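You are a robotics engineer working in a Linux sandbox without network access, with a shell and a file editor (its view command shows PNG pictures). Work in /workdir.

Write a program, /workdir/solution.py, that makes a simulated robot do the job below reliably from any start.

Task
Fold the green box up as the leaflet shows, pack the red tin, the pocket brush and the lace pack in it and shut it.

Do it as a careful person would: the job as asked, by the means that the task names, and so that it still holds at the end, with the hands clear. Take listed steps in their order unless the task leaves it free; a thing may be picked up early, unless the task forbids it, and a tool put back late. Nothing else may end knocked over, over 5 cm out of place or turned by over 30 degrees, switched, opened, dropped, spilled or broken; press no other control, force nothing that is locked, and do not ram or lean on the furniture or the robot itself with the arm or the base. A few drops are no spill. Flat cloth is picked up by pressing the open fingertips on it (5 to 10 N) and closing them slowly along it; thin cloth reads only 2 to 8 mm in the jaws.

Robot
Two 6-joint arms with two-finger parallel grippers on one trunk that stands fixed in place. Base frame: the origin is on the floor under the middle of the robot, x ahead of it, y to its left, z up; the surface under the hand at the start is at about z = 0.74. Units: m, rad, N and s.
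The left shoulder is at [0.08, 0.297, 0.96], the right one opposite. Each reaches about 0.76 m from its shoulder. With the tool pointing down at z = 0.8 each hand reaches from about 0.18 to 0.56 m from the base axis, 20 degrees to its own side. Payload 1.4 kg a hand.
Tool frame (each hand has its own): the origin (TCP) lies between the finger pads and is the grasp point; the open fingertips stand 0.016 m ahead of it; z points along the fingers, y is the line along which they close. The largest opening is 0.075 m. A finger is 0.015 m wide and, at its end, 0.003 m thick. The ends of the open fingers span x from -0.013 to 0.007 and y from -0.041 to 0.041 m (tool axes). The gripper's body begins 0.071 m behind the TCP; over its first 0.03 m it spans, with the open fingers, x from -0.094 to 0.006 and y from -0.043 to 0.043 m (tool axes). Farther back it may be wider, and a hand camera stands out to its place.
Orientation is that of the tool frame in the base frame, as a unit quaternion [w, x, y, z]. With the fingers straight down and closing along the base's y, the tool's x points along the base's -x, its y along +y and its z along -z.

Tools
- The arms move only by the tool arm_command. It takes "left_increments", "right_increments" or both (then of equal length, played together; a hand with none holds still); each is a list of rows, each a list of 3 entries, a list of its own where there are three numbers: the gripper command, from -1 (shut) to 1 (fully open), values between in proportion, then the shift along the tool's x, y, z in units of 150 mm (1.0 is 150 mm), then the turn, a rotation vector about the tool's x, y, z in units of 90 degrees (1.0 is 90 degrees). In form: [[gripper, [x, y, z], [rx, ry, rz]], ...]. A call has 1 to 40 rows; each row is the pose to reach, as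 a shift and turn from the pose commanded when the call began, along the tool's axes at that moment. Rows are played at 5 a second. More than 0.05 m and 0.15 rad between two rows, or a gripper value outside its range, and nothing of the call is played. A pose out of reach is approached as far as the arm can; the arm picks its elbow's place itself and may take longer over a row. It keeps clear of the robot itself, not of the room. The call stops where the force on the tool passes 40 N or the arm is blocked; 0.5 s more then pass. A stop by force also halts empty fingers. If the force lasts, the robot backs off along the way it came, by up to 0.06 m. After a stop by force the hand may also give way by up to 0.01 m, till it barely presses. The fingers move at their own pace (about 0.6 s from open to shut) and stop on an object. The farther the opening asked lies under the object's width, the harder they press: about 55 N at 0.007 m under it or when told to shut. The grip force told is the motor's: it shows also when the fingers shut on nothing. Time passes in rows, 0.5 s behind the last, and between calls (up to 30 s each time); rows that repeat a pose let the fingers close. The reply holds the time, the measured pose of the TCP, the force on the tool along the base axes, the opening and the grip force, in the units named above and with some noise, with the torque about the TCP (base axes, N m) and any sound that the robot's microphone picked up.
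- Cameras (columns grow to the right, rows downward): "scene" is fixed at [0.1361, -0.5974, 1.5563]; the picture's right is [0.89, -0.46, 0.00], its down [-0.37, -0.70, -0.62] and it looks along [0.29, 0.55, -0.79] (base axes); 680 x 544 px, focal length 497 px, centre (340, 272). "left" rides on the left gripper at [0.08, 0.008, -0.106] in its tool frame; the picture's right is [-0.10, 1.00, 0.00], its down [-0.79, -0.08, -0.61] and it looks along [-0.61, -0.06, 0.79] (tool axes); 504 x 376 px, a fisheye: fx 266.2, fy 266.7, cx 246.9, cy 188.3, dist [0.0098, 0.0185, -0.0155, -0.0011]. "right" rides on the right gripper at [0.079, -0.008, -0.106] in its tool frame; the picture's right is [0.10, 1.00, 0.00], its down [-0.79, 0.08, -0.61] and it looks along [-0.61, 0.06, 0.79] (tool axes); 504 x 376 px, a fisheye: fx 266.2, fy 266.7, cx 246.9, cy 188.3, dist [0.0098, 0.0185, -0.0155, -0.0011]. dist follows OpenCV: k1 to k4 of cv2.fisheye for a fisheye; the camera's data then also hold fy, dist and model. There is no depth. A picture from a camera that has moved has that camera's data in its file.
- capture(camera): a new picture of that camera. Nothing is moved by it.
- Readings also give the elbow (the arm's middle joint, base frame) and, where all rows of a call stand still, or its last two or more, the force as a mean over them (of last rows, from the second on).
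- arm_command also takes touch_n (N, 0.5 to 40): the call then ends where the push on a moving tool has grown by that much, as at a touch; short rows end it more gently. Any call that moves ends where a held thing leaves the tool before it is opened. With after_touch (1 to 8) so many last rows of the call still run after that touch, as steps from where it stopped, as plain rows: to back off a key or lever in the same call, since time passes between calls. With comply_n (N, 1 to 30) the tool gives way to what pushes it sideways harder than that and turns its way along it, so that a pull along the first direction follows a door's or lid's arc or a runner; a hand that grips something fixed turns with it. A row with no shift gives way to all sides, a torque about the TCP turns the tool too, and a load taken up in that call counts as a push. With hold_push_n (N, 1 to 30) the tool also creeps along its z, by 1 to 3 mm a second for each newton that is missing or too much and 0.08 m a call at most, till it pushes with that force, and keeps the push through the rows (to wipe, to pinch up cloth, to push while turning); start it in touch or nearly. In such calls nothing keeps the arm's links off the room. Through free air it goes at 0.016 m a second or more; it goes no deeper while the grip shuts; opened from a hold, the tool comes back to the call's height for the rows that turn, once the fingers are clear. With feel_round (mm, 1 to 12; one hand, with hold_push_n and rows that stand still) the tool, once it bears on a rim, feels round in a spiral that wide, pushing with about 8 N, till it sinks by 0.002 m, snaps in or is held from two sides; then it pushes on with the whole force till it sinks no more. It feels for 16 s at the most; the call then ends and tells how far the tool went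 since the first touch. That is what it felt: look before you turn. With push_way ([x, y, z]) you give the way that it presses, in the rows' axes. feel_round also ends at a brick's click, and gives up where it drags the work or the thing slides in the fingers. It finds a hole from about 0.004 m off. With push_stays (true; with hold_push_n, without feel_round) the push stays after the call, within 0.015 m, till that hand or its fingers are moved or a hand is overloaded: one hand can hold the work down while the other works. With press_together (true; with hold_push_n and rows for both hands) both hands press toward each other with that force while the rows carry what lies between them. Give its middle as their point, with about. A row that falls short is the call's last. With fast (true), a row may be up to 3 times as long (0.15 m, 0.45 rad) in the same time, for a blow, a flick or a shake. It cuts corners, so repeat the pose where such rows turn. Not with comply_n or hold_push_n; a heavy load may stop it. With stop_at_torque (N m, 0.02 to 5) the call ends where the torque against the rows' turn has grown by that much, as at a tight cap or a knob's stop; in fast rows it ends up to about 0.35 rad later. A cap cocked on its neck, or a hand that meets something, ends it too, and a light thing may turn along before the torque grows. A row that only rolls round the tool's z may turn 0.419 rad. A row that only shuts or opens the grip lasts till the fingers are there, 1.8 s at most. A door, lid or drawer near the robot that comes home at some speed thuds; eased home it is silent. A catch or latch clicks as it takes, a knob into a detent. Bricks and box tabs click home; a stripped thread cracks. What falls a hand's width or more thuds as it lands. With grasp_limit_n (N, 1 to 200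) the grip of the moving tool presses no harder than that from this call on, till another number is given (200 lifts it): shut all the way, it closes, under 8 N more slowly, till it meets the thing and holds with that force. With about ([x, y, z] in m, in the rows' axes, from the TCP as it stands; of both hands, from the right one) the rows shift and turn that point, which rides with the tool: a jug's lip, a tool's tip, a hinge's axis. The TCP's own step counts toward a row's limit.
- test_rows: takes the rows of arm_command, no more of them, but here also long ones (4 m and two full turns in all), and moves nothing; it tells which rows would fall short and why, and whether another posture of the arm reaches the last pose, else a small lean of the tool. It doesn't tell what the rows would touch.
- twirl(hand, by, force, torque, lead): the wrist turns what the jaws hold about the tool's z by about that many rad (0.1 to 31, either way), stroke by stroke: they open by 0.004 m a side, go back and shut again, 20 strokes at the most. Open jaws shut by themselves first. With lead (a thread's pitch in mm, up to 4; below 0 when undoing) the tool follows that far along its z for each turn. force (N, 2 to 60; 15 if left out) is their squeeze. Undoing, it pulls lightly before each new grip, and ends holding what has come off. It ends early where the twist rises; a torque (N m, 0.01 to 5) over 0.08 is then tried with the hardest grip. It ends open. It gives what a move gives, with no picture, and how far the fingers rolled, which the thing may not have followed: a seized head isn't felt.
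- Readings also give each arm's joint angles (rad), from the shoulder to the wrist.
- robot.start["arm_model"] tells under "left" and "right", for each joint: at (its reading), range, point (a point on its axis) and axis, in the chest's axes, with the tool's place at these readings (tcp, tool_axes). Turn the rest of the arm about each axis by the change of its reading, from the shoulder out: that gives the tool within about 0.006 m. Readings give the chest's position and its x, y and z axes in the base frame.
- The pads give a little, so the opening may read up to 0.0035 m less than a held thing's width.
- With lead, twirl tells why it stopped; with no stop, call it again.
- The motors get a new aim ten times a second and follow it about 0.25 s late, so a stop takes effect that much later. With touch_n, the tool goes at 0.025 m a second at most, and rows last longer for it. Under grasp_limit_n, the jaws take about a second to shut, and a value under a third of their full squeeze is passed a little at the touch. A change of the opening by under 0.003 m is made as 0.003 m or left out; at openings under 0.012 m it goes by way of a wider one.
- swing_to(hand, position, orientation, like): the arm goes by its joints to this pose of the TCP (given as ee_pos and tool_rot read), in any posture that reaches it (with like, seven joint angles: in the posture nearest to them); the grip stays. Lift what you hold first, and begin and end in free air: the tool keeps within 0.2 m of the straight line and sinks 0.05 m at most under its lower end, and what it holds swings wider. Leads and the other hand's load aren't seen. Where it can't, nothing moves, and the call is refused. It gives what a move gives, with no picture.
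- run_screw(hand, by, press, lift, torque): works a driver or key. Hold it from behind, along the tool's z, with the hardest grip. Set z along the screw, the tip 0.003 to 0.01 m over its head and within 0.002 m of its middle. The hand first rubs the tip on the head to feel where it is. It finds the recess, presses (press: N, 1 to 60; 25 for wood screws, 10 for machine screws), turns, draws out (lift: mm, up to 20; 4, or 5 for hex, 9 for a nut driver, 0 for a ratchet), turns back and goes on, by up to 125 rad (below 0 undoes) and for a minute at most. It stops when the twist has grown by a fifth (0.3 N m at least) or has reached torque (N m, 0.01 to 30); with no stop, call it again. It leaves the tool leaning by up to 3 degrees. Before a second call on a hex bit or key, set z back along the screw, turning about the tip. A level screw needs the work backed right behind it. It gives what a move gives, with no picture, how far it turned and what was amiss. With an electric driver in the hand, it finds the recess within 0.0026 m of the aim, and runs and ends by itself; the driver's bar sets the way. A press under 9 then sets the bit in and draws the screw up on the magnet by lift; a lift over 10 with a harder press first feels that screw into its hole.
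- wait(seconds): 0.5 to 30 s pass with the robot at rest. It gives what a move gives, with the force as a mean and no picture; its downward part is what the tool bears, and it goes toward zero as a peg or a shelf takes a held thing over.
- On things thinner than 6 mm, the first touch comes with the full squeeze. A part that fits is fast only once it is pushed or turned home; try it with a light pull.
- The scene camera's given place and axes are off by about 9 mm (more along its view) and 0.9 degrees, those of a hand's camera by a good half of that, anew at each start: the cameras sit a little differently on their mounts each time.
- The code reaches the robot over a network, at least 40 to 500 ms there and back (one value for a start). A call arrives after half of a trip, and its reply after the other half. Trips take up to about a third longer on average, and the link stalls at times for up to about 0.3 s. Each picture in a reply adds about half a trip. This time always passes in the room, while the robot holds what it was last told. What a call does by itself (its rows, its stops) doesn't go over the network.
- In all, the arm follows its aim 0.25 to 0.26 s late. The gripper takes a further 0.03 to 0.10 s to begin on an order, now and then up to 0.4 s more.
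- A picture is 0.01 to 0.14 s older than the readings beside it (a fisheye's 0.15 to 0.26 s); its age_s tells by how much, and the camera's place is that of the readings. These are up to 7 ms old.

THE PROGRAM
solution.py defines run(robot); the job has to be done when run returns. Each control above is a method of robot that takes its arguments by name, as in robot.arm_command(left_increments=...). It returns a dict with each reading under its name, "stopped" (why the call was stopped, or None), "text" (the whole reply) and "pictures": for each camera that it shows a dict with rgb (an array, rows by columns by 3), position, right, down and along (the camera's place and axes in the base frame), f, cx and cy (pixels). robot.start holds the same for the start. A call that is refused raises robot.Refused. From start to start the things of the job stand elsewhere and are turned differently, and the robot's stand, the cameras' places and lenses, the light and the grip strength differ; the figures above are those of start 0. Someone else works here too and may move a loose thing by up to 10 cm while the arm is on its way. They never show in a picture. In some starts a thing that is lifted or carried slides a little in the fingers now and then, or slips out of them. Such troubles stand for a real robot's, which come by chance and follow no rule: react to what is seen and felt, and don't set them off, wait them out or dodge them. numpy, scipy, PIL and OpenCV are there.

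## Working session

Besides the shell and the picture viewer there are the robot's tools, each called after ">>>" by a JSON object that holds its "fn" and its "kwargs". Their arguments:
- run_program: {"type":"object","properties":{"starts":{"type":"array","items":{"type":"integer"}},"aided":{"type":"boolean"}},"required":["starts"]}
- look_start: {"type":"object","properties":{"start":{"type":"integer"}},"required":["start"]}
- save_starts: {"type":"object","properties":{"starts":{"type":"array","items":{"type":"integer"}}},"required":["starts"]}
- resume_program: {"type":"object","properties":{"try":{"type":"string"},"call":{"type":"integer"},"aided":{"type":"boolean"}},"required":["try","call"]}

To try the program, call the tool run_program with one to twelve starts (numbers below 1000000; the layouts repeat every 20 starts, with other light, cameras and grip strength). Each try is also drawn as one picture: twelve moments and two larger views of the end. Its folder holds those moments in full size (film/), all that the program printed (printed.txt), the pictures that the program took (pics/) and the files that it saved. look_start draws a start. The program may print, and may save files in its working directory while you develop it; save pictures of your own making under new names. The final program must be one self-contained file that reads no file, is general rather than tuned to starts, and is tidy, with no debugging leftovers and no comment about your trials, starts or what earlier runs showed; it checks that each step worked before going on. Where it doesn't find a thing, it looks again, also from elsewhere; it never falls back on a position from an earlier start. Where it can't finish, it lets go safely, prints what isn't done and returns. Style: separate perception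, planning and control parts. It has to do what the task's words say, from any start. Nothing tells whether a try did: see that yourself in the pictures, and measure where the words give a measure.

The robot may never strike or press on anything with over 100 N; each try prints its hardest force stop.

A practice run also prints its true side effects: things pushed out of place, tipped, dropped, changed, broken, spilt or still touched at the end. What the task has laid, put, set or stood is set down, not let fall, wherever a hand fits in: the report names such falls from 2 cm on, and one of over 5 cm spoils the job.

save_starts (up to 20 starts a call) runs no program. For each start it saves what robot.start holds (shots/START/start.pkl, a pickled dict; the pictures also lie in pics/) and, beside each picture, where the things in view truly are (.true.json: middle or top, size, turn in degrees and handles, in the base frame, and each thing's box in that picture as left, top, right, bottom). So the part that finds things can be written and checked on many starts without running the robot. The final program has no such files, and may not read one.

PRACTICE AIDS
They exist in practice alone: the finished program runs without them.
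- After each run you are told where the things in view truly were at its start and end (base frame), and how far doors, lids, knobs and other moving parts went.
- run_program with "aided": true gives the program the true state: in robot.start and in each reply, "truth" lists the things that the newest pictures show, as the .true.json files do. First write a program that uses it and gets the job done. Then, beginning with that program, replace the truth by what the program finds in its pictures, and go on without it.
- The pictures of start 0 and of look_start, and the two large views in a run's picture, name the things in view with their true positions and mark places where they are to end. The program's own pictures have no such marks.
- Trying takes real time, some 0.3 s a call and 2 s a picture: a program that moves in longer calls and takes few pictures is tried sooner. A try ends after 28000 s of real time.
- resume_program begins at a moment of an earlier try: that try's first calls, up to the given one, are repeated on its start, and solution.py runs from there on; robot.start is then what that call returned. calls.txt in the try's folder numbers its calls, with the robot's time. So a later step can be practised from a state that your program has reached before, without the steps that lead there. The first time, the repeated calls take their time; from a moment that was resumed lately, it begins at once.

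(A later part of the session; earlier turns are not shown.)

```bash
cd /workdir; cat src/a_geometry.py src/b_arm.py src/c_box.py
```

```text
import copy
import math
import re

import cv2
import numpy as np
from scipy.optimize import least_squares

MM = 0.001
UP = np.array([0.0, 0.0, 1.0])
HANDS = ("left", "right")


class Failure(Exception):
    """A step could not be completed."""


# =============================================================================
# Geometry
# =============================================================================

def unit(v):
    v = np.asarray(v, float)
    return v / np.linalg.norm(v)


def cross(a, b):
    return np.array([a[1] * b[2] - a[2] * b[1], a[2] * b[0] - a[0] * b[2], a[0] * b[1] - a[1] * b[0]])


def rotation(vector):
    return cv2.Rodrigues(np.asarray(vector, float))[0]


def rotation_vector(matrix):
    skew = 0.5 * np.array([matrix[2, 1] - matrix[1, 2], matrix[0, 2] - matrix[2, 0], matrix[1, 0] - matrix[0, 1]])
    sine, cosine = np.linalg.norm(skew), 0.5 * (np.trace(matrix) - 1)
    if sine < 1e-4:
        return skew if cosine > 0 else cv2.Rodrigues(np.ascontiguousarray(matrix))[0].ravel()
    return skew * (math.atan2(sine, cosine) / sine)


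def turn(axis, degrees):
    return rotation(unit(axis) * math.radians(degrees))


def wrap(degrees):
    return (degrees + 180.0) % 360.0 - 180.0


class Pose:
    """A rigid transform."""

    def __init__(self, p=(0, 0, 0), R=None):
        self.p = np.array(p, float)
        self.R = np.eye(3) if R is None else np.array(R, float)

    @staticmethod
    def planar(x, y, z, yaw):
        return Pose((x, y, z), turn(UP, yaw))

    @staticmethod
    def from_quaternion(p, q):
        q = unit(q)
        size = np.linalg.norm(q[1:])
        return Pose(p, rotation(q[1:] * (2 * math.atan2(size, q[0]) / max(size, 1e-12))))

    @staticmethod
    def hinge(point, vector):
        R = rotation(vector)
        return Pose(point - R @ point, R)

    def quaternion(self):
        v = rotation_vector(self.R)
        angle = np.linalg.norm(v)
        return [math.cos(angle / 2)] + (v * (math.sin(angle / 2) / max(angle, 1e-12))).tolist()

    def yaw(self):
        return math.degrees(math.atan2(self.R[1, 0], self.R[0, 0]))

    def __matmul__(self, other):
        return Pose(self.p + self.R @ other.p, self.R @ other.R)

    def __call__(self, points):
        return np.asarray(points, float) @ self.R.T + self.p

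    def inverse(self):
        return Pose(-self.R.T @ self.p, self.R.T)

    def shifted(self, shift):
        return Pose(self.p + shift, self.R)

    def nudged(self, twist):
        return Pose(self.p + twist[:3], rotation(twist[3:]) @ self.R)

    def minus(self, other):
        return np.r_[self.p - other.p, rotation_vector(self.R @ other.R.T)]

    def towards(self, other, share):
        return self.nudged(other.minus(self) * share)


def axes_zx(z, x):
    z = unit(z)
    x = unit(np.asarray(x, float) - z * (z @ x))
    return np.column_stack([x, cross(z, x), z])


def axes_zy(z, y):
    z = unit(z)
    y = unit(np.asarray(y, float) - z * (z @ y))
    return np.column_stack([cross(y, z), y, z])


# =============================================================================
# Arm model
# =============================================================================

ARM_BASE = {"left": np.array([0.06, 0.3, 0.96]), "right": np.array([0.06, -0.3, 0.96])}
UPPER_ARM, FOREARM, WRIST_LINK = 0.264, 0.2522, 0.074
WRIST_IN_TOOL = np.array([-0.044, 0.0, -0.1663])
JOINT_STIFFNESS = np.array([70.0, 80.0, 75.0, 10.0, 9.5, 10.0])
MAX_GAP = 0.075
TIP_AHEAD = 0.016


class Posture:
    """The elbow-up posture in which an arm holds its tool at a pose."""

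    def __init__(self, hand, pose):
        base, x, z = ARM_BASE[hand], pose.R[:, 0], pose.R[:, 2]
        wrist = pose(WRIST_IN_TOOL)
        heading = math.atan2(wrist[1] - base[1], wrist[0] - base[0])
        out = np.array([math.cos(heading), math.sin(heading), 0.0])
        side = np.array([-out[1], out[0], 0.0])
        swing = math.asin(max(-1.0, min(1.0, z @ side)))
        pitch = math.atan2(z @ out, z[2]) % (2 * math.pi)
        link = math.sin(pitch) * out + math.cos(pitch) * UP
        back = math.cos(pitch) * out - math.sin(pitch) * UP
        roll = math.atan2(cross(back, x) @ z, back @ x)
        shoulder, knuckle = base + 0.02 * out, wrist - WRIST_LINK * link
        r, height = (knuckle - shoulder) @ out, knuckle[2] - shoulder[2]
        span = math.hypot(r, height)
        bend = math.acos(max(-1.0, min(1.0, (span ** 2 - UPPER_ARM ** 2 - FOREARM ** 2) / (2 * UPPER_ARM * FOREARM))))
        lift = math.atan2(r, height) - math.atan2(FOREARM * math.sin(bend), UPPER_ARM + FOREARM * math.cos(bend))
        elbow = shoulder + UPPER_ARM * (math.sin(lift) * out + math.cos(lift) * UP)
        nod = pitch - lift - bend - 0.24
        self.joints = np.array([heading, lift, bend + 0.24, nod, swing, roll])
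        self.points = [base, shoulder, elbow, knuckle, wrist, wrist]
        self.axes = [UP, side, side, side, back, z]
        self.margin = min((UPPER_ARM + FOREARM - 0.004 - span) * 10, 2.814 - bend, 1.536 - abs(nod),
                          1.536 - abs(swing), 2.059 - abs(roll), 2.059 - lift, lift + 1.536)
        self.masses = [(1.5, (shoulder + elbow) / 2), (1.0, (elbow + knuckle) / 2), (0.45, knuckle), (0.4, wrist),
                       (0.7, wrist + 0.07 * z)]

    def torques(self, wrench, origin):
        return np.array([axis @ (wrench[3:] + cross(origin - point, wrench[:3]))
                         for point, axis in zip(self.points, self.axes)])

    def stiffness(self, point):
        """The force that it takes to hold a point of the tool off its place, per metre."""
        jacobian = np.array([cross(axis, point - origin) for origin, axis in zip(self.points, self.axes)])
        return np.linalg.inv(jacobian.T @ (jacobian / JOINT_STIFFNESS[:, None]) + np.eye(3) / 2000)

    def turned(self, pose, changes):
        for point, axis, change in list(zip(self.points, self.axes, changes))[::-1]:
            pose = Pose.hinge(point, axis * change) @ pose
        return pose

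    def gravity_torques(self):
        return np.array([sum(9.81 * m * cross(UP, c - point) @ axis for m, c in self.masses[first:])
                         for first, point, axis in zip((0, 0, 1, 3, 4, 4), self.points, self.axes)])


def forward(hand, joints):
    """The tool pose at given joint angles."""
    heading, lift, elbow, nod, swing, roll = joints
    out = np.array([math.cos(heading), math.sin(heading), 0.0])

    def pitched(angle):
        return math.sin(angle) * out + math.cos(angle) * UP

    link, back = pitched(lift + elbow + nod), pitched(lift + elbow + nod + math.pi / 2)
    wrist = (ARM_BASE[hand] + 0.02 * out + UPPER_ARM * pitched(lift) + FOREARM * pitched(lift + elbow - 0.24)
             + WRIST_LINK * link)
    z = math.cos(swing) * link + math.sin(swing) * cross(UP, out)
    R = axes_zx(z, math.cos(roll) * back + math.sin(roll) * cross(z, back))
    return Pose(wrist - R @ WRIST_IN_TOOL, R)


# Balls (x, y, z, radius in mm, tool frame) that cover one finger, from its pad outward, and the rest of the hand.
FINGER_BALLS = np.array([[4, 1.5, 13, 3], [-3, 1.5, 13, 3], [-11, 1.5, 13, 3], [3, 3, 3, 4], [-20, 3, 3, 4],
                         [1, 5.5, -12, 6], [-14, 5.5, -12, 6], [-30, 5.5, -12, 6], [-2, 10, -28, 10], [-22, 10, -28, 10],
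                         [-42, 10, -30, 10], [-6, 15, -46, 14], [-34, 15, -48, 14], [-62, 15, -54, 12],
                         [-6, 15, -64, 14], [-42, 15, -64, 14], [-80, 15, -65, 13]]) * MM
HAND_BALLS = np.array([[x, y, -86, 16] for x in (-9, -32, -56, -79) for y in (-30, 0, 30)]
                      + [[-44, 0, -112, 34], [-44, 0, -140, 34], [-44, 0, -166, 38],
                         [25, 0, -115, 10], [52, 0, -115, 10], [83, 0, -112, 20]]) * MM
FINGER_COUNT = 2 * len(FINGER_BALLS)


def arm_balls(hand, pose, gap):
    """Centres and radii of balls that cover an arm; the fingers' come first."""
    finger = FINGER_BALLS + [0, gap / 2, 0, 0]
    tool = np.vstack([finger, finger * [1, -1, 1, 1], HAND_BALLS])
    posture = Posture(hand, pose)
    _, shoulder, elbow, knuckle, wrist, _ = posture.points
    links = [wrist + 0.05 * posture.axes[4], wrist - 0.05 * posture.axes[4], *np.linspace(knuckle, elbow, 5),
             *np.linspace(elbow, shoulder, 5)[1:]]
    return np.vstack([pose(tool[:, :3]), links]), np.r_[tool[:, 3], 0.034, 0.034, np.full(9, 0.05)]


class Calibration:
    """Maps what an arm's motors report to where its tool and camera truly are."""

    MEAN = np.r_[np.zeros(6), np.radians([0.03, 0.04, 0.75, 0.2]), np.zeros(6)]
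    SPREAD = np.r_[np.radians([1.2, 1.2, 1.2, 2.2, 2.0, 2.0]), np.radians([0.03, 0.05, 0.3, 0.3]),
                   [0.006] * 3, [0.008] * 3]

    def __init__(self, hand, values=None):
        self.hand = hand
        self.values = self.MEAN.copy() if values is None else values

    def true(self, read, posture=None):
        posture = posture or Posture(self.hand, read)
        return posture.turned(read, self.values[:6] + np.r_[0, self.values[6:10], 0] * posture.gravity_torques())

    def read(self, true, rounds=3):
        read = true
        for _ in range(rounds):
            read = read.nudged(true.minus(self.true(read)))
        return read

    def mount(self, nominal):
        return nominal.nudged(self.values[10:])


# =============================================================================
# Box model: panels on hinges, in mm on the flat blank. The roll-over front wall
# lies towards -y, the lid towards +y; side +1 is at +x and side -1 at -x.
# =============================================================================

TABLE_Z = 0.74
CARD = 3 * MM
HALF_WIDTH, HALF_DEPTH, WALL_HEIGHT = 91.5, 81.5, 58.0


def mirrored(outline, x=1, y=1):
    return [(a * x, b * y) for a, b in outline][::x * y]


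def symmetric(half):
    return half + mirrored(half, x=-1)


class Panel:
    def __init__(self, name, parent, pivot, axis, outline):
        self.name, self.parent = name, parent
        self.pivot, self.axis = np.array([*pivot, 0.0]) * MM, np.array([*axis, 0.0])
        self.outline = np.array(outline, float) * MM
        edges = np.roll(self.outline, -1, 0) - self.outline
        self.normals = np.column_stack([edges[:, 1], -edges[:, 0]]) / np.linalg.norm(edges, axis=1)[:, None]
        self.offsets = np.sum(self.normals * self.outline, 1)
        self.length = self.reach().max() / MM

    def reach(self):
        """How far each corner lies out from the hinge."""
        return (self.outline - self.pivot[:2]) @ cross(UP, self.axis)[:2]

    def beyond(self, xy):
        """How far points lie outside the outline (negative inside)."""
        return (xy @ self.normals.T - self.offsets).max(-1)


def make_panels():
    side = [(91.5, -78.2), (149.4, -78.2), (149.4, 78.2), (91.5, 78.2)]
    ear = [(95, 78.2), (147.5, 78.2), (147.5, 117.5), (137.3, 137.7), (95, 137.7)]
    wing = [(87.1, 144.9), (99.7, 148.9), (112.5, 159.6), (125.3, 177.6), (136.6, 199.9), (136.6, 266), (87.1, 285.3)]
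    panels = [Panel("base", None, (0, 0), (1, 0), symmetric([(91.5, -81.5), (91.5, 81.5)])),
              Panel("front", "base", (0, -81.5), (-1, 0), symmetric([(91, -139.5), (91, -81.5)])),
              Panel("rim", "front", (0, -139.5), (-1, 0), symmetric([(88.3, -146.3), (88.3, -139.5)])),
              Panel("inner", "rim", (0, -146.3), (-1, 0), symmetric([(85.8, -202.4), (88.3, -146.3)])),
              Panel("back", "base", (0, 81.5), (1, 0), symmetric([(91, 81.5), (91, 139.5)])),
              Panel("lid", "back", (0, 139.5), (1, 0), symmetric([(87.1, 139.5), (87.1, 292.7)])),
              Panel("flap", "lid", (0, 292.7), (1, 0), symmetric([(82, 292.7), (70.3, 342.4)]))]
    for s in (1, -1):
        panels += [Panel(("side", s), "base", (91.5 * s, 0), (0, -s), mirrored(side, s)),
                   Panel(("front ear", s), ("side", s), (0, -78.2), (-1, 0), mirrored(ear, s, -1)),
                   Panel(("back ear", s), ("side", s), (0, 78.2), (1, 0), mirrored(ear, s)),
                   Panel(("wing", s), "lid", (87.1 * s, 0), (0, -s), mirrored(wing, s))]
    return {panel.name: panel for panel in panels}


PANELS = make_panels()
HINGES = [name for name in PANELS if name != "base"]


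def hinges_above(name):
    return [] if name == "base" else [name] + hinges_above(PANELS[name].parent)


def family(name):
    """A panel and all that hang on it."""
    return [other for other in HINGES if name in hinges_above(other)]


def edge_samples(panel, step=0.006):
    """Points along a panel's outline and the outward direction at each."""
    points, outward = [], []
    for a, b, normal in zip(panel.outline, np.roll(panel.outline, -1, 0), panel.normals):
        count = max(1, round(np.linalg.norm(b - a) / step))
        points += [[*(a + (b - a) * (k + 0.5) / count), 0.0] for k in range(count)]
        outward += [[*normal, 0.0]] * count
    points = np.array(points)
    on_tab = (points[:, 1] < -202 * MM) & (abs(abs(points[:, 0]) - 50.5 * MM) < 15.5 * MM)
    points[on_tab, 1] -= 2.6 * MM
    return points, np.array(outward)


EDGES = {name: edge_samples(panel) for name, panel in PANELS.items()}


class Box:
    """Where the box stands (origin on the table under its middle) and its fold angles in degrees."""

    def __init__(self, pose, angles=None):
        self.pose = pose
        self.angles = {name: 0.0 for name in HINGES} | (angles or {})

    def folded(self, angles):
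        return Box(self.pose, self.angles | angles)

    def frames(self):
        frames = {"base": self.pose @ Pose((0, 0, CARD / 2))}
        for name in HINGES:
            panel = PANELS[name]
            frames[name] = frames[panel.parent] @ Pose.hinge(panel.pivot, panel.axis * math.radians(self.angles[name]))
        return frames

    def at(self, x, y, z):
        return self.pose(np.array([x, y, z]) * MM)

    def on(self, name, x, y, z=0.0):
        return self.frames()[name](np.array([x, y, z]) * MM)

    def crease(self, name, along=0.0):
        """A hinge's frame, `along` mm from its middle: x runs out over the unfolded panel, z off its parent."""
        panel = PANELS[name]
        out, corners = cross(UP, panel.axis), panel.outline[np.argsort(panel.reach())[:2]]
        origin = panel.pivot + panel.axis * (np.r_[corners.mean(0), 0] @ panel.axis - along * MM)
        return self.frames()[panel.parent] @ Pose(origin, axes_zx(UP, out))

    def way(self, x, y, z):
        return self.pose.R @ unit([x, y, z])

    def depths(self, origin, rays, frames=None):
        """Distance along each ray to the nearest panel, and that panel's index (-1 for none)."""
        nearest, index = np.full(len(rays), np.inf), np.full(len(rays), -1)
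        for k, (name, frame) in enumerate((frames or self.frames()).items()):
            o, d = (origin - frame.p) @ frame.R, rays @ frame.R
            t = -o[2] / np.where(abs(d[:, 2]) < 1e-9, 1e-9, d[:, 2])
            hit = (t > 0) & (t < nearest) & (PANELS[name].beyond(o[:2] + d[:, :2] * t[:, None]) < 0.3 * MM)
            nearest[hit], index[hit] = t[hit], k
        return nearest, index
```

```bash
cd /workdir; cat src/e_planning.py src/f_folds.py
```

```text
# =============================================================================
# Planning: waypoints, free space and ways through it
# =============================================================================

TIP = (-3, 0, 16)


class Way:
    """A waypoint: a true tool pose, the opening and the wrench that the tool exerts there."""

    def __init__(self, pose, opening, wrench=None):
        self.pose, self.opening = pose, opening
        self.wrench = np.zeros(6) if wrench is None else wrench

    def pushing(self, force, at=TIP):
        """The same waypoint with a force exerted at a point of the tool (mm)."""
        force = np.asarray(force, float)
        return Way(self.pose, self.opening, self.wrench + np.r_[force, cross(self.pose.R @ at * MM, force)])

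    def moved(self, shift):
        return Way(shift @ self.pose, self.opening, (self.wrench.reshape(2, 3) @ shift.R.T).ravel())

    def backed(self, distance):
        """The waypoint some mm back along the fingers."""
        return Way(self.pose.shifted(-self.pose.R[:, 2] * distance * MM), self.opening)

    def raised(self, height):
        return Way(self.pose.shifted(UP * height * MM), self.opening)


def place(R, point, opening, at=TIP):
    """The waypoint that puts a point of the tool (mm) on a point of the room, with an opening in mm."""
    return Way(Pose(np.asarray(point) - R @ at * MM, R), opening * MM)


class Stroke:
    """Waypoints played at a speed in mm a row, and a pause after them. A firm stroke may use so many N to keep its path."""

    def __init__(self, ways, speed=10, hold=0.0, firm=0.0, **options):
        self.ways, self.speed, self.hold, self.firm, self.options = ways, speed, hold, firm, options


class Slab:
    """A cuboid to keep clear of."""

    def __init__(self, pose, size):
        self.pose, self.half = pose, np.array(size) / 2

    def distance(self, points):
        outside = abs((points - self.pose.p) @ self.pose.R) - self.half
        return np.linalg.norm(np.maximum(outside, 0), axis=-1) + np.minimum(outside.max(-1), 0)


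ROBOT_PLATE = Slab(Pose((-0.025, 0, 0.775)), (0.35, 0.8, 0.2))
ROBOT_POST = Slab(Pose((0, 0, 1.3)), (0.08, 0.08, 0.8))


def other(hand):
    return HANDS[1 - HANDS.index(hand)]


class Planner:
    """Judges and finds moves among the box, the other things on the table and the robot itself."""

    def __init__(self, arms):
        self.arms, self.slabs = arms, {}
        self.box, self.frames = None, {}

    def set_box(self, box):
        self.box, self.frames = box, box.frames()

    def clearance(self, hand, way, touched=None):
        """The least gap to things in the room; the fingers may meet the table and what is `touched`."""
        centres, radii = arm_balls(hand, way.pose, way.opening)
        skip = 0 if touched is None else FINGER_COUNT
        gaps = centres[:, 2] - TABLE_Z
        gaps[:skip] = np.inf
        for name, frame in self.frames.items():
            local = (centres - frame.p) @ frame.R
            gap = np.hypot(np.maximum(PANELS[name].beyond(local[:, :2]), 0), local[:, 2]) - CARD / 2
            if skip and (name in touched or frame.R[2, 2] > 0.995 and frame.p[2] < TABLE_Z + 2 * CARD):
                gap[:skip] = np.inf
            gaps = np.minimum(gaps, gap)
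        for name, slab in self.slabs.items():
            first = skip if skip and name in touched else 0
            gaps[first:] = np.minimum(gaps[first:], slab.distance(centres[first:]))
        return float((gaps - radii).min())

    def self_clearance(self, hand, command, opening, partner):
        """What is left of the gap that the robot keeps between a commanded hand and the rest of itself."""
        centres, radii = arm_balls(hand, command, opening)
        gaps = np.minimum(ROBOT_PLATE.distance(centres), ROBOT_POST.distance(centres)) - 0.01
        gaps[-4:] = np.inf
        if partner is not None:
            others, sizes = partner
            gaps = np.minimum(gaps, (np.linalg.norm(centres[:, None] - others, axis=-1) - sizes).min(1) - 0.015)
        return float((gaps - radii).min())

    def balls(self, hand, way):
        return arm_balls(hand, self.arms.command(hand, way), way.opening)

    def rate(self, hand, strokes, touched=(), partner=None, floor=-np.inf, shift=None):
        """How comfortable a move is: 1 is ample, below 0 cannot be done. `partner` is the other hand's waypoint."""
        ways = [way for stroke in strokes for way in stroke.ways]
        ways = [stroke.ways[-1] for stroke in strokes][::-1] + ways[::max(1, len(ways) // 8)]
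        rating, rolls, commands = 1.0, [], []
        for k, way in enumerate(ways):
            ways[k] = way.moved(shift) if shift else way
            commands.append(self.arms.command(hand, ways[k], 1))
            posture = Posture(hand, commands[-1])
            rolls.append(posture.joints[5])
            rating = min(rating, (posture.margin - 0.03) / 0.25)
            if rating <= floor:
                return rating
        if np.abs(np.diff(rolls[len(strokes):])).max(initial=0) > 2.0:
            return -1.0
        partner = partner and self.balls(other(hand), partner)
        for way, command in zip(ways, commands):
            rating = min(rating, self.clearance(hand, way, touched) / 0.012,
                         self.self_clearance(hand, command, way.opening, partner) / 0.012)
            if rating <= floor:
                break
        return rating

    def choose(self, options, touched=(), partner=None, least=0.0, shift=None):
        """The best of some (penalty, hand, strokes), with its rating."""
        best = (-np.inf, -np.inf, None, None)
        for penalty, hand, strokes in sorted(options, key=lambda option: option[0]):
            if 1 - penalty <= best[0]:
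                break
            rating = self.rate(hand, strokes, touched, partner, max(best[0] + penalty, least), shift)
            if rating > least and rating - penalty > best[0]:
                best = (rating - penalty, rating, hand, strokes)
        return best[1:]

    def lifted(self, hand, way, height):
        """A reachable waypoint about `height` above another."""
        inward = unit((ARM_BASE[hand] - way.pose.p) * [1, 1, 0])
        for pull in np.arange(0, 0.2, 0.02):
            pose = way.pose.shifted(UP * height + inward * pull)
            if Posture(hand, self.arms.calibration[hand].read(pose, 1)).margin > 0.05:
                return Way(pose, way.opening)
        return way

    def sweep(self, hand, start, goal):
        """Waypoints along which the joints turn evenly."""
        arm = self.arms.calibration[hand]
        first, last = (Posture(hand, arm.read(way.pose)).joints for way in (start, goal))
        count = math.ceil(max(np.max(abs(last - first) * [1.6, 1.6, 1.3, 1, 1, 1]) / 0.115, 1))
        return [Way(arm.true(forward(hand, first + (last - first) * share)),
                    start.opening + (goal.opening - start.opening) * share)
                for share in np.arange(1, count) / count] + [goal]

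    def transit(self, hand, goal):
        """A free way from where a hand is to a waypoint, lifted as high as that takes."""
        start = Way(self.arms.way[hand].pose, self.arms.way[hand].opening)
        partner = self.balls(other(hand), self.arms.way[other(hand)])

        def room(way):
            return min(self.clearance(hand, way),
                       self.self_clearance(hand, self.arms.command(hand, way, 1), way.opening, partner) + 0.01)

        wanted = min(0.015, room(start) - 0.002, room(goal) - 0.002)
        best = (-np.inf, None)
        for level in (None, 0.86, 0.9, 0.95, 1.0, 1.06):
            stops = [start, goal]
            if level:
                stops[1:1] = [self.lifted(hand, way, level - way.pose.p[2]) for way in stops if way.pose.p[2] < level]
            path = [way for a, b in zip(stops, stops[1:]) for way in self.sweep(hand, a, b)]
            gap = min(map(room, path))
            if gap >= wanted:
                return path
            best = max(best, (gap, path), key=lambda found: found[0])
        return best[1]


# =============================================================================
# Planning: the strokes that fold a crease
# =============================================================================

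KEEP = 0.57  # the share of a held fold that the card keeps


def polar(radius, degrees):
    return radius * np.array([math.cos(math.radians(degrees)), math.sin(math.radians(degrees))])


def spaced(first, last, step):
    return np.linspace(first, last, max(1, math.ceil(abs(last - first) / step)) + 1)


class Stance:
    """How a hand stands at a crease: spun about its fingers, and tilted along the crease.

    Points are (x, z) in mm in the crease's frame; `lean` turns the hand the way the crease folds.
    """

    def __init__(self, crease, spin, tilt):
        self.crease = crease
        self.R = turn((1, 0, 0), tilt) @ axes_zy(-UP, (1, 0, 0)) @ turn(UP, spin)
        self.outer = round(self.R[0, 1])
        slope = self.R[2, 0] if abs(tilt) < 60 else 0
        self.corner = -3 if abs(slope) < 0.05 else 7 if slope < 0 else -13

    def way(self, point, lean, gap, finger=0, opening=None, force=(0, 0)):
        """Puts the outer (1) or inner (-1) fingertip, or the middle between them (0), on a point."""
        at = (self.corner, self.outer * finger * gap / 2, 16)
        way = place(self.crease.R @ turn((0, -1, 0), lean) @ self.R, self.crease([point[0] * MM, 0, point[1] * MM]),
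                    gap if opening is None else opening, at)
        return way.pushing(self.crease.R @ [force[0], 0, force[1]], at)


def pry(stance, length, angle, top):
    """Lifts a panel off the table: one fingertip presses it by the crease, the other grips its edge."""
    foot, gap = 5.0, length - 5.0

    def held(lean, opening, press):
        point = polar(foot + lean / 12, lean) + polar(1.5, lean + 90)
        return stance.way(point, lean - 3, gap, -1, opening, (0, -press))

    def spread(height, inner=0.0, outer=0.0):
        way = stance.way((foot - 2, height), -2.8, gap + 6, -1, force=(0, -inner))
        return way.pushing(-UP * outer, (stance.corner, stance.outer * (gap + 6) / 2, 16))

    eased = 0.55 * top + 8
    gripping = held(0, 0, 20).pushing(-UP * 3, (stance.corner, stance.outer * gap / 2, 16))
    return [Stroke([spread(30 + length * math.sin(math.radians(angle))), spread(10)], 10),
            Stroke([spread(1.5), spread(1.5, 20, 3)], 5),
            Stroke([gripping] * 3, 10, hold=0.5, grasp_limit_n=15),
            Stroke([gripping] * 3 + [held(lean, 0, 21) for lean in spaced(0, top, 10)], 6, hold=2.0),
            Stroke([held(eased, 0, 18)], 10),
            Stroke([held(eased, gap + 12, 6), held(eased, gap + 12, 0).backed(25)], 10, grasp_limit_n=200)]


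def swing(stance, radius, angle, top, press, hold):
    """Turns a clamped panel about its crease, holds it there, eases it back and lets go."""
    def held(at, gap=0, force=0):
        return stance.way(polar(radius, at), at - 90, gap).pushing(-UP * force)

    rest = max(KEEP * top + 3, min(angle, 80))
    return [Stroke([held(at, 0, press) for at in spaced(angle, top, 12)], 11, hold=hold),
            Stroke([held(at) for at in spaced(top, rest, 12)] + [held(rest, gap) for gap in (12, 20, 28)], 12)]


def raise_and_swing(stance, length, angle, top):
    """Shuts the jaws on a half-raised panel while lifting with its edge, then swings it on to `top`."""
    depth = min(length * math.sin(math.radians(angle)) - 3, 24)

    def closing(at, slack=0.0, force=0.0):
        gap = depth / math.tan(math.radians(at)) + 3 / math.sin(math.radians(at))
        tip = polar(length, at) + [1.5 + slack, -depth]
        return stance.way(tip, 0, min(gap + 2 * slack, 75), 1, force=(0, -force))

    around = closing(angle, 6)
    gaps = spaced(depth / math.tan(math.radians(angle)), 0, 3.5)
    strokes = [Stroke([around.backed(depth + 15), around], 10),
               Stroke([closing(math.degrees(math.atan2(depth, gap)), 0, 3) for gap in gaps], 6),
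               *swing(stance, length - depth, 90, top, 4, 7.0)]
    return strokes + [Stroke([strokes[-1].ways[-1].backed(depth + 15)], 15)]


def press_over(stance, length, angle, top):
    """Presses on the edge of a standing panel and walks it over and down."""
    def on_edge(at, force, above=0.0):
        tip = polar(length, at) + [0, 1.5 * abs(math.cos(math.radians(at))) + above]
        return stance.way(tip, 0, 0, force=(-0.25 * force if at < 115 else 0, -force))

    rest = KEEP * top
    return [Stroke([on_edge(angle, 0, 25), on_edge(angle, 0, 5)], 10),
            Stroke([on_edge(angle, 0), on_edge(angle + 2, 5)], 4),
            Stroke([on_edge(at, np.interp(at, (110, 150), (5, 8))) for at in spaced(angle, top, 12)[1:]], 6, hold=9.0,
                   firm=10, settle=1.2),
            Stroke([on_edge(at, 0) for at in spaced(top, rest + 15, 10)] + [on_edge(rest + 15, 0, 25)], 8)]


def roll_ear(stance, angle, top):
    """Clamps an upright ear from above and rolls it about its crease."""
    around = stance.way(polar(36, angle), angle - 90, 30)
    strokes = [Stroke([around.backed(40), around], 10), *swing(stance, 36, angle, top, 5, 6.0)]
    return strokes + [Stroke([strokes[-1].ways[-1].backed(40)], 15)]


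def carry(stance, angle, shift):
    """Clamps a standing wall and slides the whole box by a rigid shift."""
    around, held = (stance.way(polar(34, angle), angle - 90, gap) for gap in (30, 0))
    count = math.ceil(max(np.linalg.norm((shift @ held.pose).minus(held.pose) * [1, 1, 1, 0, 0, 0.3]) / 0.03, 1))
    ways = [Way((held.pose.towards(shift @ held.pose, share)).shifted(UP * MM), 0.0) for share in np.arange(count + 1) / count]
    free = Way(ways[-1].pose, around.opening)
    return [Stroke([around.backed(40), around], 10), Stroke([held] * 2), Stroke(ways, 12),
            Stroke([free, free, free.backed(40)], 12)]




def roll_over(stance, pried):
    """Raises the front wall and rolls the inner wall over it.

    The inner fingertip stays on the inner wall all the way; the outer one takes over the front wall and clamps.
    """
    front, rim, inner = (PANELS[name].length for name in ("front", "rim", "inner"))
    #          front wall, rim, inner wall, fingertip from the edge, lean, outer finger's slack
    stages = np.array([[0, 0, pried, 18, -30, 0], [35, 4, pried + 5, 18, -30, 10], [65, 6, pried + 8, 20, -25, 20],
                       [88, 8, pried + 12, 23, -18, 20], [90, 20, 45, 26, -12, 16], [90, 42, 52, 28, -8, 12],
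                       [90, 55, 62, 28, -4, 0], [90, 66, 70, 28, 0, 0]])

    def way(up, over, down, inset, lean, slack):
        edge = polar(front, up) + polar(rim, up + over) + polar(inner, up + over + down)
        slope, across = max(up + over + down, 105 + lean), polar(1, lean)
        tip = edge - polar(inset, slope) + polar(3, slope - 90) + polar(2.1, lean - 45)
        gap = (polar(front, up) + polar(1.5, up - 90) - tip) @ across + slack
        return stance.way(tip, lean, float(np.clip(min(gap, (tip[1] - 8) / max(-across[1], 0.01)), 0, 75)), -1)

    def run(first, last):
        return [way(*np.array([np.interp(at, range(len(stages)), column) for column in stages.T]))
                for at in spaced(first, last, 0.34)]

    def pinch(gap):
        return stance.way((1.5, 41), 0, gap, 1, gap if gap > 10 else 0)

    begin, free = way(*stages[0]), stance.way((-3.4, 41), 0, 30)
    before = Way(begin.pose.shifted(stance.crease.R[:, 0] * 10 * MM), 0.0)
    return [Stroke([before.raised(35), before], 10), Stroke(run(0, 3), 8, firm=8), Stroke(run(3, 7), 5, firm=12),
            Stroke([pinch(gap) for gap in (24, 20, 16, 12, 9.8, 9.8, 9.8, 9.8)], 5, hold=1.0),
            Stroke([free] * 3 + [free.backed(55)], 12)]


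def pin(R, point, opening, force):
    """Presses the fingertips on a point of the card."""
    down = place(R, point, opening)
    return [Stroke([down.backed(70), down.raised(8)], 15), Stroke([down, down.pushing(-UP * force)], 6)]
```

```bash
cd /workdir; cat src/g_control.py dev/harness.py dev/x1.py dev/all.py dev/mk.sh
```

```text
# =============================================================================
# Control
# =============================================================================

class Arms:
    """Both arms, moved by true tool poses in the base frame."""

    def __init__(self, robot):
        self.robot, self.reply = robot, robot.start
        self.calibration = {hand: Calibration(hand) for hand in HANDS}
        self.commanded = {hand: self.read(hand) for hand in HANDS}
        self.way = {hand: Way(self.pose(hand), self.gap(hand)) for hand in HANDS}
        self.effort = {hand: np.zeros(3) for hand in HANDS}
        self.adrift = set()

    def read(self, hand):
        return Pose.from_quaternion(self.reply[hand + "_ee_pos"], self.reply[hand + "_tool_rot"])

    def pose(self, hand):
        return self.calibration[hand].true(self.read(hand))

    def gap(self, hand):
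        return self.reply[hand + "_finger_gap"]

    def force(self, hand):
        return np.array(self.reply.get(hand + "_mean force", self.reply[hand + "_contact_force"]))

    def recalibrate(self, calibration):
        self.calibration = calibration
        for hand in HANDS:
            self.way[hand] = Way(calibration[hand].true(self.commanded[hand]), self.way[hand].opening)

    def command(self, hand, way, rounds=3):
        """The motor pose that holds a waypoint: the soft joints are wound up to give its wrench."""
        read = self.calibration[hand].read(way.pose, rounds)
        if not way.wrench.any():
            return read
        posture = Posture(hand, read)
        return posture.turned(read, posture.torques(way.wrench, read.p) / JOINT_STIFFNESS)

    def rows(self, hand, path):
        start = self.commanded[hand]
        return [[min(1.0, max(-1.0, 2 * way.opening / MAX_GAP - 1)), (start.R.T @ (pose.p - start.p) / 0.15).tolist(),
                 (rotation_vector(start.R.T @ pose.R) / (math.pi / 2)).tolist()] for pose, way in path]

    def interpolate(self, hand, ways, speed):
        path = [(self.commanded[hand], self.way[hand])]
        for way in ways:
            begin = path[-1][1]
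            changes = np.array([way.pose.minus(begin.pose), self.command(hand, way).minus(path[-1][0])])
            count = max(1, math.ceil(np.linalg.norm(changes[:, :3], axis=1).max() / (speed * MM) - 1e-6),
                        math.ceil(np.linalg.norm(changes[:, 3:], axis=1).max() / min(0.135, speed / 100)))
            for share in np.arange(1, count + 1) / count:
                between = Way(begin.pose.towards(way.pose, share), begin.opening + (way.opening - begin.opening) * share,
                              begin.wrench + (way.wrench - begin.wrench) * share)
                path.append((self.command(hand, between), between))
        return path[1:]

    def move(self, ways, speed=42, **options):
        """Moves the hands through their waypoints together. Returns why it stopped, if it did."""
        paths = {hand: self.interpolate(hand, own, speed) for hand, own in ways.items()}
        count = max(map(len, paths.values()))
        paths = {hand: path + path[-1:] * (count - len(path)) for hand, path in paths.items()}
        for first in range(0, count, 40):
            part = {hand: path[first:first + 40] for hand, path in paths.items()}
            self.reply = self.robot.arm_command(
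                **{hand + "_increments": self.rows(hand, path) for hand, path in part.items()}, **options)
            short = re.search(r"hand out of reach.*", self.reply["text"])
            stopped = self.reply["stopped"] or short and short[0]
            for hand, path in part.items():
                self.commanded[hand], self.way[hand] = path[-1]
                if stopped:
                    self.commanded[hand], self.way[hand] = self.read(hand), Way(self.pose(hand), self.gap(hand))
                    self.adrift.add(hand)
            slipped = re.search(r"stopped in row (\d+).*left the tool", self.reply["text"])
            if slipped and not short:
                done = first + int(slipped[1]) - 1
                return self.move({hand: [way for _, way in path[done:]] for hand, path in paths.items()}, speed, **options)
            if stopped:
                return stopped
        return None

    def follow(self, hand, ways, speed, limit, settle=0.0, **options):
        """Moves a hand from waypoint to waypoint, adding the force (up to `limit`) that keeps its tips on the path."""
        tip = np.array(TIP) * MM
        for count, way in enumerate(ways + ways[-1:] * (6 if settle else 0)):
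            stopped = self.move({hand: [way.pushing(self.effort[hand])]}, speed, **options)
            if stopped:
                return stopped
            goal = way.pose(tip)
            error = goal - self.pose(hand)(tip)
            spent = np.linalg.norm(self.effort[hand]) > 0.99 * limit
            if count >= len(ways) - 1 and (np.linalg.norm(error) < settle * MM or spent):
                break
            effort = self.effort[hand] + 0.8 * Posture(hand, self.read(hand)).stiffness(goal) @ error
            self.effort[hand] = effort * min(1.0, limit / np.linalg.norm(effort))
        return None

    def travel(self, hand, ways):
        """Moves a hand through free air, and makes sure of its commanded pose if that was in doubt."""
        stopped = self.move({hand: ways})
        if hand in self.adrift and not stopped:
            pose = self.commanded[hand]
            try:
                self.reply = self.robot.swing_to(hand=hand, position=pose.p.tolist(), orientation=pose.quaternion(),
                                                 like=list(self.reply[hand + "_joint angles"]))
                self.adrift.discard(hand)
            except self.robot.Refused:
                pass
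        return stopped

    def wait(self, seconds):
        self.reply = self.robot.wait(seconds=seconds)

    def play(self, hand, strokes):
        """Plays strokes until one is stopped. Returns why, if one was."""
        for stroke in strokes:
            if stroke.firm:
                stopped = self.follow(hand, stroke.ways, stroke.speed, stroke.firm, **stroke.options)
            else:
                stopped, self.effort[hand] = self.move({hand: stroke.ways}, stroke.speed, **stroke.options), np.zeros(3)
            if stopped:
                return stopped
            if stroke.hold:
                self.wait(stroke.hold)
        return None

    def look(self, name):
        view = View(self.robot.capture(camera=name)["pictures"][name], name)
        if name in HANDS:
            view.read, arm = self.read(name), self.calibration[name]
            view.pose = arm.true(view.read) @ arm.mount(view.read.inverse() @ view.given)
        for hand in HANDS:
            view.block(*arm_balls(hand, self.pose(hand), self.gap(hand)), own=hand == name)
        return view


import pickle, os, re, sys, time
np.set_printoptions(precision=1,suppress=True,linewidth=200)
class Spy:
    """dev wrapper: prints unusual reply lines, collects truth"""
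    def __init__(s,robot):
        s._r=robot; s.start=robot.start; s.Refused=robot.Refused; s.truth={}; s.n=0; s._note(robot.start)
    def _note(s,rep):
        for t in rep.get('truth') or []: s.truth[t['name']]=t
        s.fresh=[t['name'] for t in rep.get('truth') or []]
    def __getattr__(s,name):
        def f(**k):
            rep=getattr(s._r,name)(**k); s._note(rep); s.n+=1
            if name!='capture':
                for l in rep['text'].split('\n'):
                    if not re.match(r'(stops so far|left_|right_|chest|time_s|(left|right) joints allow)',l): print('  !',s.n,name,l[:230])
            return rep
        return f
def tru(robot,tag=''):
    b=robot.truth.get('green box')
    if b: print(tag,'TRUE',{''.join(w[0] for w in n[10:].split())+n[-1]:round(t['now']) for n,t in robot.truth.items() if 'now' in t and abs(t['now'])>.6 and n in robot.fresh},b['centre'],b['yaw'],b['tilt'])
def show(A,h,box,tag='',off=(0,0,16)):
    P=A.pose(h); C=A.way[h].pose; I=box.pose.inverse(); o=np.array(off)*MM
    print(f"{tag} t={A.reply['time_s']:.0f} {h[0]} tip={I(P(o))*1000} lag={I.R@(P(o)-C(o))*1000} rot={np.degrees(I.R@P.minus(C)[3:])} F={I.R@A.force(h)} gap={A.gap(h)*1000:.1f}")
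def save(A,robot,**k):
    """checkpoint; resume with call number printed"""
    A.reply=robot.wait(seconds=0.5)
    d=dict(cal={h:c.values for h,c in A.calibration.items()},cmd={h:(p.p,p.R) for h,p in A.commanded.items()},opening={h:w.opening for h,w in A.way.items()},way={h:(enc(w.pose),w.opening,w.wrench) for h,w in A.way.items()},extra=enc(k),n=robot.n,truth=robot.truth)
    os.makedirs('/workdir/ck',exist_ok=True); pickle.dump(d,open(ckname(A.reply),'wb')); print('CHECKPOINT call',robot.n,os.getcwd()[14:])
def ckname(r): return '/workdir/ck/%.1f_%s.pkl'%(r['time_s'],'_'.join('%.3f'%v for v in r['left_ee_pos']+r['right_ee_pos']))
def enc(o):
    if isinstance(o,Pose): return ('Pose',o.p,o.R)
    if isinstance(o,Box): return ('Box',enc(o.pose),o.angles)
    if isinstance(o,dict): return {k:enc(v) for k,v in o.items()}
    if isinstance(o,list): return [enc(v) for v in o]
    return o
def dec(o):
    if isinstance(o,tuple) and isinstance(o[0],str) and o[0]=='Pose': return Pose(o[1],o[2])
    if isinstance(o,tuple) and isinstance(o[0],str) and o[0]=='Box': return Box(dec(o[1]),o[2])
    if isinstance(o,dict): return {k:dec(v) for k,v in o.items()}
    if isinstance(o,list): return [dec(v) for v in o]
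    return o
def restore(A,robot):
    if robot.start['time_s']<1: return None
    f=ckname(robot.start)
    if not os.path.exists(f):
        import glob; key=lambda n:np.array([float(v) for v in n[12:-4].split('_')]); f=min(glob.glob('/workdir/ck/*'),key=lambda n:np.abs((key(n)-key(f))*[.001,1,1,1,1,1,1]).sum()); print('nearest ck',f)
    d=pickle.load(open(f,'rb')); robot.n=d['n']; robot.truth=d['truth']
    A.calibration={h:Calibration(h,v) for h,v in d['cal'].items()}; A.commanded={h:Pose(*v) for h,v in d['cmd'].items()}
    A.way={h:Way(dec(d['way'][h][0]),*d['way'][h][1:]) if 'way' in d else Way(A.calibration[h].true(A.commanded[h]),d['opening'][h]) for h in HANDS}
    return dec(d['extra'])
def overlay(view,box,name=None):
    im=np.ascontiguousarray(view.rgb[...,::-1]).copy(); im=cv2.resize(im,None,fx=1.5,fy=1.5)
    im[cv2.resize(view.blocked,None,fx=1.5,fy=1.5)>.5,0]+=40
    for n,f in box.frames().items():
        P=f(EDGES[n][0]); uv=view.project(P); d=np.linalg.norm(P-view.pose.p,axis=1); vis=box.depths(view.pose.p,(P-view.pose.p)/d[:,None])[0]>d-.005
        for u,v in zip(uv,vis):
            if v and abs(u).max()<2000: cv2.circle(im,(int((u[0]*1.5+.25)*16),int((u[1]*1.5+.25)*16)),16,(0,0,255),-1,shift=4)
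    if name: cv2.imwrite(name,im)
    return im
def tool(R,point,local): return Pose(np.asarray(point)-R@(np.array(local)*MM),R)
def quick_cal(A,robot):
    start=robot.start; sc=View(start['pictures']['scene'],'scene')
    blank,score=search_blank([sc]+[View(start['pictures'][h],h) for h in HANDS]); print('search',blank.pose.p,blank.pose.yaw(),score)
    views=[]; DOWN=axes_zx(-UP,[-1,0,0]); rng=np.random.default_rng(2)
    park={'left':Pose([0.25,0.40,0.98],DOWN),'right':Pose([0.22,-0.50,0.98],DOWN)}
    for h in('left','right'):
        o='left' if h=='right' else 'right'; A.move({o:[Way(park[o],.075)]})
        for roll,lean in((0,-15),(75,15),(80,-20),(10,20),(-75,10),(-80,-15)):
            best=None
            for k in range(300):
                p=blank.at(*rng.uniform([-120,-220,100],[120,150,190])); d=p-ARM_BASE[h]
                R=turn(UP,math.degrees(math.atan2(d[1],d[0])))@turn([1,0,0],lean)@turn([0,1,0],-rng.uniform(0,30))@DOWN@turn(UP,roll); P=Pose(p,R)
                if Posture(h,P).margin<.25 or p[0]>blank.pose.p[0]+.05 or p[0]<.27: continue
                look=R@[-.3,0,.95]; cost=np.linalg.norm(p+look*(p[2]-.74)/-look[2]-blank.at(0,0,0))
                if best is None or cost<best[0]: best=(cost,P)
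            if best is None: continue
            A.move({h:[Way(best[1],.075)]*2}); views.append(A.look(h))
    cal,blank,c=calibrate(views,blank); A.recalibrate(cal); print('cal',c,blank.pose.p*1000,blank.pose.yaw())
    A.move({'right':[Way(park['right'],.075)]}); sc=A.look('scene'); f=Fit([sc],blank,1e-5,reaches=(24,16,10,6,4,3)); print('scene',f.matched,f.expected)
    return dict(box=blank,scene=f.views[0].pose)
def refit(A,box,hands,hinges,sl=.01):
    f=Fit([A.look(h) for h in hands],box,sl,hinges); return f
def tang(robot,n): return robot.truth['green box '+n]['now']

NAMES={'front':'front wall','rim':'wall top','inner':'inner wall','back':'back wall','lid':'lid','flap':'tuck flap'}
for _s,_n in((1,'right'),(-1,'left')): NAMES|={('side',_s):_n+' side',('front ear',_s):_n+' front ear',('back ear',_s):_n+' back ear',('wing',_s):_n+' lid wing'}
def tangles(robot):
    out={k:robot.truth['green box '+n]['now'] for k,n in NAMES.items() if 'green box '+n in robot.truth}
    for n,t in robot.truth.items():
        if 'flap' in n and 'now' in t: out['flap']=t['now']
    return out
def short(n): return n[:2] if isinstance(n,str) else ''.join(w[0] for w in n[0].split())+'+-'[n[1]<0]
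def astr(a): return ' '.join('%s%.0f'%(short(k),v) for k,v in a.items() if abs(v)>1.5)
def dump(views,box,robot,tag):
    k=len([f for f in os.listdir('.') if f.startswith('obs')])
    pickle.dump(dict(tag=tag,box=enc(box),true=tangles(robot),tbox=robot.truth.get('green box'),views=[{a:enc(b) if a!='blocked' else b>.5 for a,b in v.__dict__.items() if a in('name','rgb','given','pose','focal','centre','lens','doubt','read','blocked')} for v in views]),open('obs%03d.pkl'%k,'wb'))
class Dev:
    def __init__(s,robot):
        s.robot=Spy(robot); s.A=Arms(s.robot); s.S=restore(s.A,s.robot) or quick_cal(s.A,s.robot); s.P=Planner(s.A); s.P.set_box(s.S['box'])
    box=property(lambda s:s.P.box)
    def save(s): save(s.A,s.robot,**s.S|dict(box=s.box))
    def go(s,h,way):
        r=s.A.travel(h,s.P.transit(h,way)); return r
    def see(s,tag,hands=('right',),guess=None):
        vs=[s.A.look(h) for h in hands]; sc=s.A.look('scene'); sc.pose=s.S['scene']; sc.doubt=(.0005,.001)
        for v in vs: v.doubt=(.001,.004)
        vs.append(sc); ta=tangles(s.robot); pred=s.box.folded(guess or {})
        tb=s.robot.truth['green box']; T=Pose.planar(*tb['centre'][:2],.74,tb['yaw']); s.S.setdefault('off',np.r_[s.box.pose.p-T.p,0,0,0]*(tag=='0'))
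        f=Fit(vs,Box(T.nudged(s.S['off']) if 'green box' in s.robot.fresh else s.box.pose,pred.angles|ta),.01); d=s.box.pose.inverse()@f.box.pose
        dump(vs,pred,s.robot,tag); s.P.set_box(f.box)
        print(f"{tag} t={s.A.reply['time_s']:.0f} [{astr(f.box.angles)}] moved {d.p[:2]*1000} {d.yaw():.1f} fit {f.matched}/{f.expected}")
    def drag(s,goal,hands=HANDS):
        b=s.box; o=[(p,h,carry(st,b.angles[n],goal@b.pose.inverse())) for n in(('side',1),('side',-1)) if b.angles[n]>60 for p,st in stances(b,n,(0,180),(0,20,-20,35,-35),(0,25,-25)) for h in hands]
        h=s.do('drag',o,[('side',1),('side',-1)]); s.see('drag',(h,)); print('   drag error',s.box.pose.minus(goal)*[1e3,1e3,0,0,0,57])
    def do(s,tag,options,touched,partner=None,verbose=False):
        r,h,st=s.P.choose(options,touched,partner)
        if h is None: print(tag,'NO PLAN'); return None
        s.go(h,st[0].ways[0])
        if np.abs(s.A.read(h).minus(s.A.commanded[h])[:3]).max()>.004: print('LAG',s.A.read(h).minus(s.A.commanded[h])*1000)
        for k,x in enumerate(st):
            stop=s.A.play(h,[x])
            if verbose: peek(s,f'  {k}',h,(h,))
            if stop: break
        print(tag,h,'rating %.2f'%r,end='; '); return h
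def stances(box,name,spins,tilts,alongs):
    return [(abs(t)/150+abs(a)/400,Stance(box.crease(name,a),sp,t)) for sp in spins for t in tilts for a in alongs]
def fold_flat(D,name,top,goal,hands=HANDS,verbose=False):
    L=PANELS[name].length; fam=family(name)
    for k in range(6):
        a=D.box.angles[name]; box=D.box
        if a>=goal: return True
        if a<14:
            o=[(p+(50-t)/60,h,pry(st,L,a,t)) for p,st in stances(box,name,(0,180),(0,15,-15),(0,20,-20)) for h in hands for t in(50,42,35)]; tag='pry'
        elif a<62:
            o=[(p+(top-t)/60,h,raise_and_swing(st,L,a,t)) for p,st in stances(box,name,(0,180),(0,20,-20,35,-35),(0,25,-25)) for h in hands for t in {min(top,t) for t in(140,130,120,112)}]; tag='swing'
        else:
            o=[(p,h,press_over(st,L,a,top)) for p,st in stances(box,name,(90,-90),(0,20,-20),(0,20,-20)) for h in hands]; tag='press'
        h=D.do(tag,o,fam,verbose=verbose)
        if not h: return False
        D.see(tag,(h,))

def ear_options(box,name,top=145,hands=HANDS):
    a=box.angles[name]; up=np.sign(box.crease(name).R[2,1])
    return [(abs(t)/150+(top-tp)/60,h,roll_ear(Stance(box.crease(name,up*8),sp,-up*90+t),a,tp)) for sp in(0,180) for t in(0,10,-10,20,-20) for h in hands for tp in(top,top-8,110,90,70) if tp*.55>a+8]
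def steady_options(box,hand,spots,force=7):
    o=[]
    for k,(x,y) in enumerate(spots):
        p=box.at(x,y,3); out=unit((p-ARM_BASE[hand])*[1,1,0])
        for lean in(10,30,45):
            for side in(0,30,-30):
                z=turn(UP,side)@(out*math.sin(math.radians(lean)))-UP*math.cos(math.radians(lean))
                o.append((k/50+abs(lean-25)/200+abs(side)/300,hand,pin(axes_zx(z,-out),p,0,force)))
    return o
def beside(P,options,touched,hand,strokes):
    """best option that keeps clear of the other hand all through its strokes"""
    ways=[w for s in strokes for w in s.ways]; ways=ways[::max(1,len(ways)//6)]
    balls=[P.balls(hand,w) for w in ways]; P2=copy.copy(P); P2.balls=lambda h,w:tuple(map(np.concatenate,zip(*balls)))
    return P2.choose(options,touched,ways[0],least=.2)
def relocate(D,options,touched,least=.6,home=None):
    P=D.P; box=D.box; home=home or box.pose
    if P.choose(options,touched,least=least)[1]: return True
    C=sorted(((x,y,w) for x in np.arange(.33,.46,.02) for y in np.arange(-.26,-.1,.025) for w in range(150,215,10)),key=lambda c:np.hypot(c[0]-home.p[0],c[1]-home.p[1])+abs(wrap(c[2]-home.yaw()))*.003)
    for x,y,w in C:
        G=Pose.planar(x,y,.74,w); P.set_box(Box(G,box.angles))
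        if max(G([[-.088,-.205,0],[.088,-.205,0]])[:,1])>.05: continue
        ok=P.choose(options,touched,least=least+.2,shift=G@box.pose.inverse())[1]
        P.set_box(box)
        if ok: print('relocate',x,y,w); D.drag(G); return True
    P.set_box(box); return False
def ear(D,name,top,goal=76,hands=('right',),verbose=False):
    for k in range(4):
        if D.box.angles[name]>=goal: return True
        T=[name,PANELS[name].parent]
        relocate(D,ear_options(D.box,name,top,hands),T,.5)
        r,h,S=D.P.choose(ear_options(D.box,name,top,hands),T,least=.3)
        if not h: print('NO PLAN'); return False
        o=other(h); r2,h2,S2=beside(D.P,steady_options(D.box,o,[(0,-180),(60,-185),(-60,-185)]),['inner'],h,S)
        if h2: park(D,h); D.go(o,S2[0].ways[0]); D.A.play(o,S2)
        D.go(h,S[0].ways[0]); D.A.play(h,S); print('ear %.2f pin %.2f'%(r,r2),end=' ')
        if h2: D.A.move({o:[S2[1].ways[0],S2[0].ways[0]]},15); park(D,o)
        D.see('ear',(h,))
def pry_options(box,n,hands=HANDS): return [(p+(50-t)/60,h,pry(st,PANELS[n].length,0,t)) for p,st in stances(box,n,(0,180),(0,15,-15),(0,20,-20)) for h in hands for t in(50,42)]
def roll_options(box): return [(p,'left',roll_over(st,box.angles['inner'])) for p,st in stances(box,'front',(0,180),(0,12,-12,25,-25,35,-35),(0,))]
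def pin_options(box,y=30):
    return [(abs(l-25)/100+abs(t)/150+(g==0)*.2,'right',pin(box.pose.R@turn((1,0,0),-l)@turn((0,1,0),t)@axes_zy(-UP,(1,0,0))@turn(UP,sp),box.at(0,y,3),g,11)) for l in(15,25,35) for sp,g,ts in((0,50,(0,)),(180,50,(0,)),(90,0,(0,20,-20)),(270,0,(0,20,-20))) for t in ts]

def park(D,h): D.go(h,Way(Pose([.25,.36 if h=='left' else -.45,.98],axes_zx(-UP,[-1,0,0])),.075))
def peek(D,tag,h='left',cams=('right',)):
    for c in cams: D.A.look(c)
    A=D.A; I=D.box.pose.inverse(); o=np.array(TIP)*MM; P=A.pose(h)(o)
    print(f"{tag} tip={I(P)*1000} lag={I.R@(P-A.way[h].pose(o))*1000} F={I.R@A.force(h)} gap={A.gap(h)*1000:.1f} eff={I.R@A.effort[h]}",astr({k:v for k,v in tangles(D.robot).items() if 'green box '+NAMES[k] in D.robot.fresh or k=='flap'}))
def roll_front(D,verbose=False):
    A=D.A; T=['front','rim','inner',('front ear',1),('front ear',-1)]
    r,h,S=D.P.choose(roll_options(D.box),T); r2,h2,S2=D.P.choose(pin_options(D.box),['base'],S[3].ways[-1]); print('ratings',r,r2)
    D.go('right',S2[0].ways[0]); A.play('right',S2); D.go('left',S[0].ways[0])
    for k,x in enumerate(S):
        if verbose and k==3:
            for j in range(0,len(x.ways),2): A.move({'left':x.ways[j:j+2]},x.speed); peek(D,f'{k}.{j}',cams=('left',))
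        else:
            A.play('left',[x])
            if verbose: peek(D,k,cams=('left',))
    A.move({'right':[S2[1].ways[0],S2[0].ways[0]]},15)
    D.see('rolled',HANDS)
def run(robot):
    D=Dev(robot); A=D.A
    roll_front(D,True); D.save()
import glob
for f in sorted(glob.glob('/workdir/src/*.py'))+['/workdir/dev/harness.py']: exec(compile(open(f).read(),f,'exec'))
def offline(ck=None):
    f=max(glob.glob('/workdir/ck/*'),key=os.path.getmtime) if ck is None else glob.glob('/workdir/ck/%s*'%ck)[0]
    class R: start=pickle.load(open('/workdir/shots/9/start.pkl','rb'))
    A=Arms(R()); d=pickle.load(open(f,'rb')); A.calibration={h:Calibration(h,v) for h,v in d['cal'].items()}; P=Planner(A); P.set_box(dec(d['extra'])['box']); return A,P
#!/bin/sh
cd /workdir; cat src/*.py dev/harness.py dev/$1.py > solution.py; python3 -m py_compile solution.py
```

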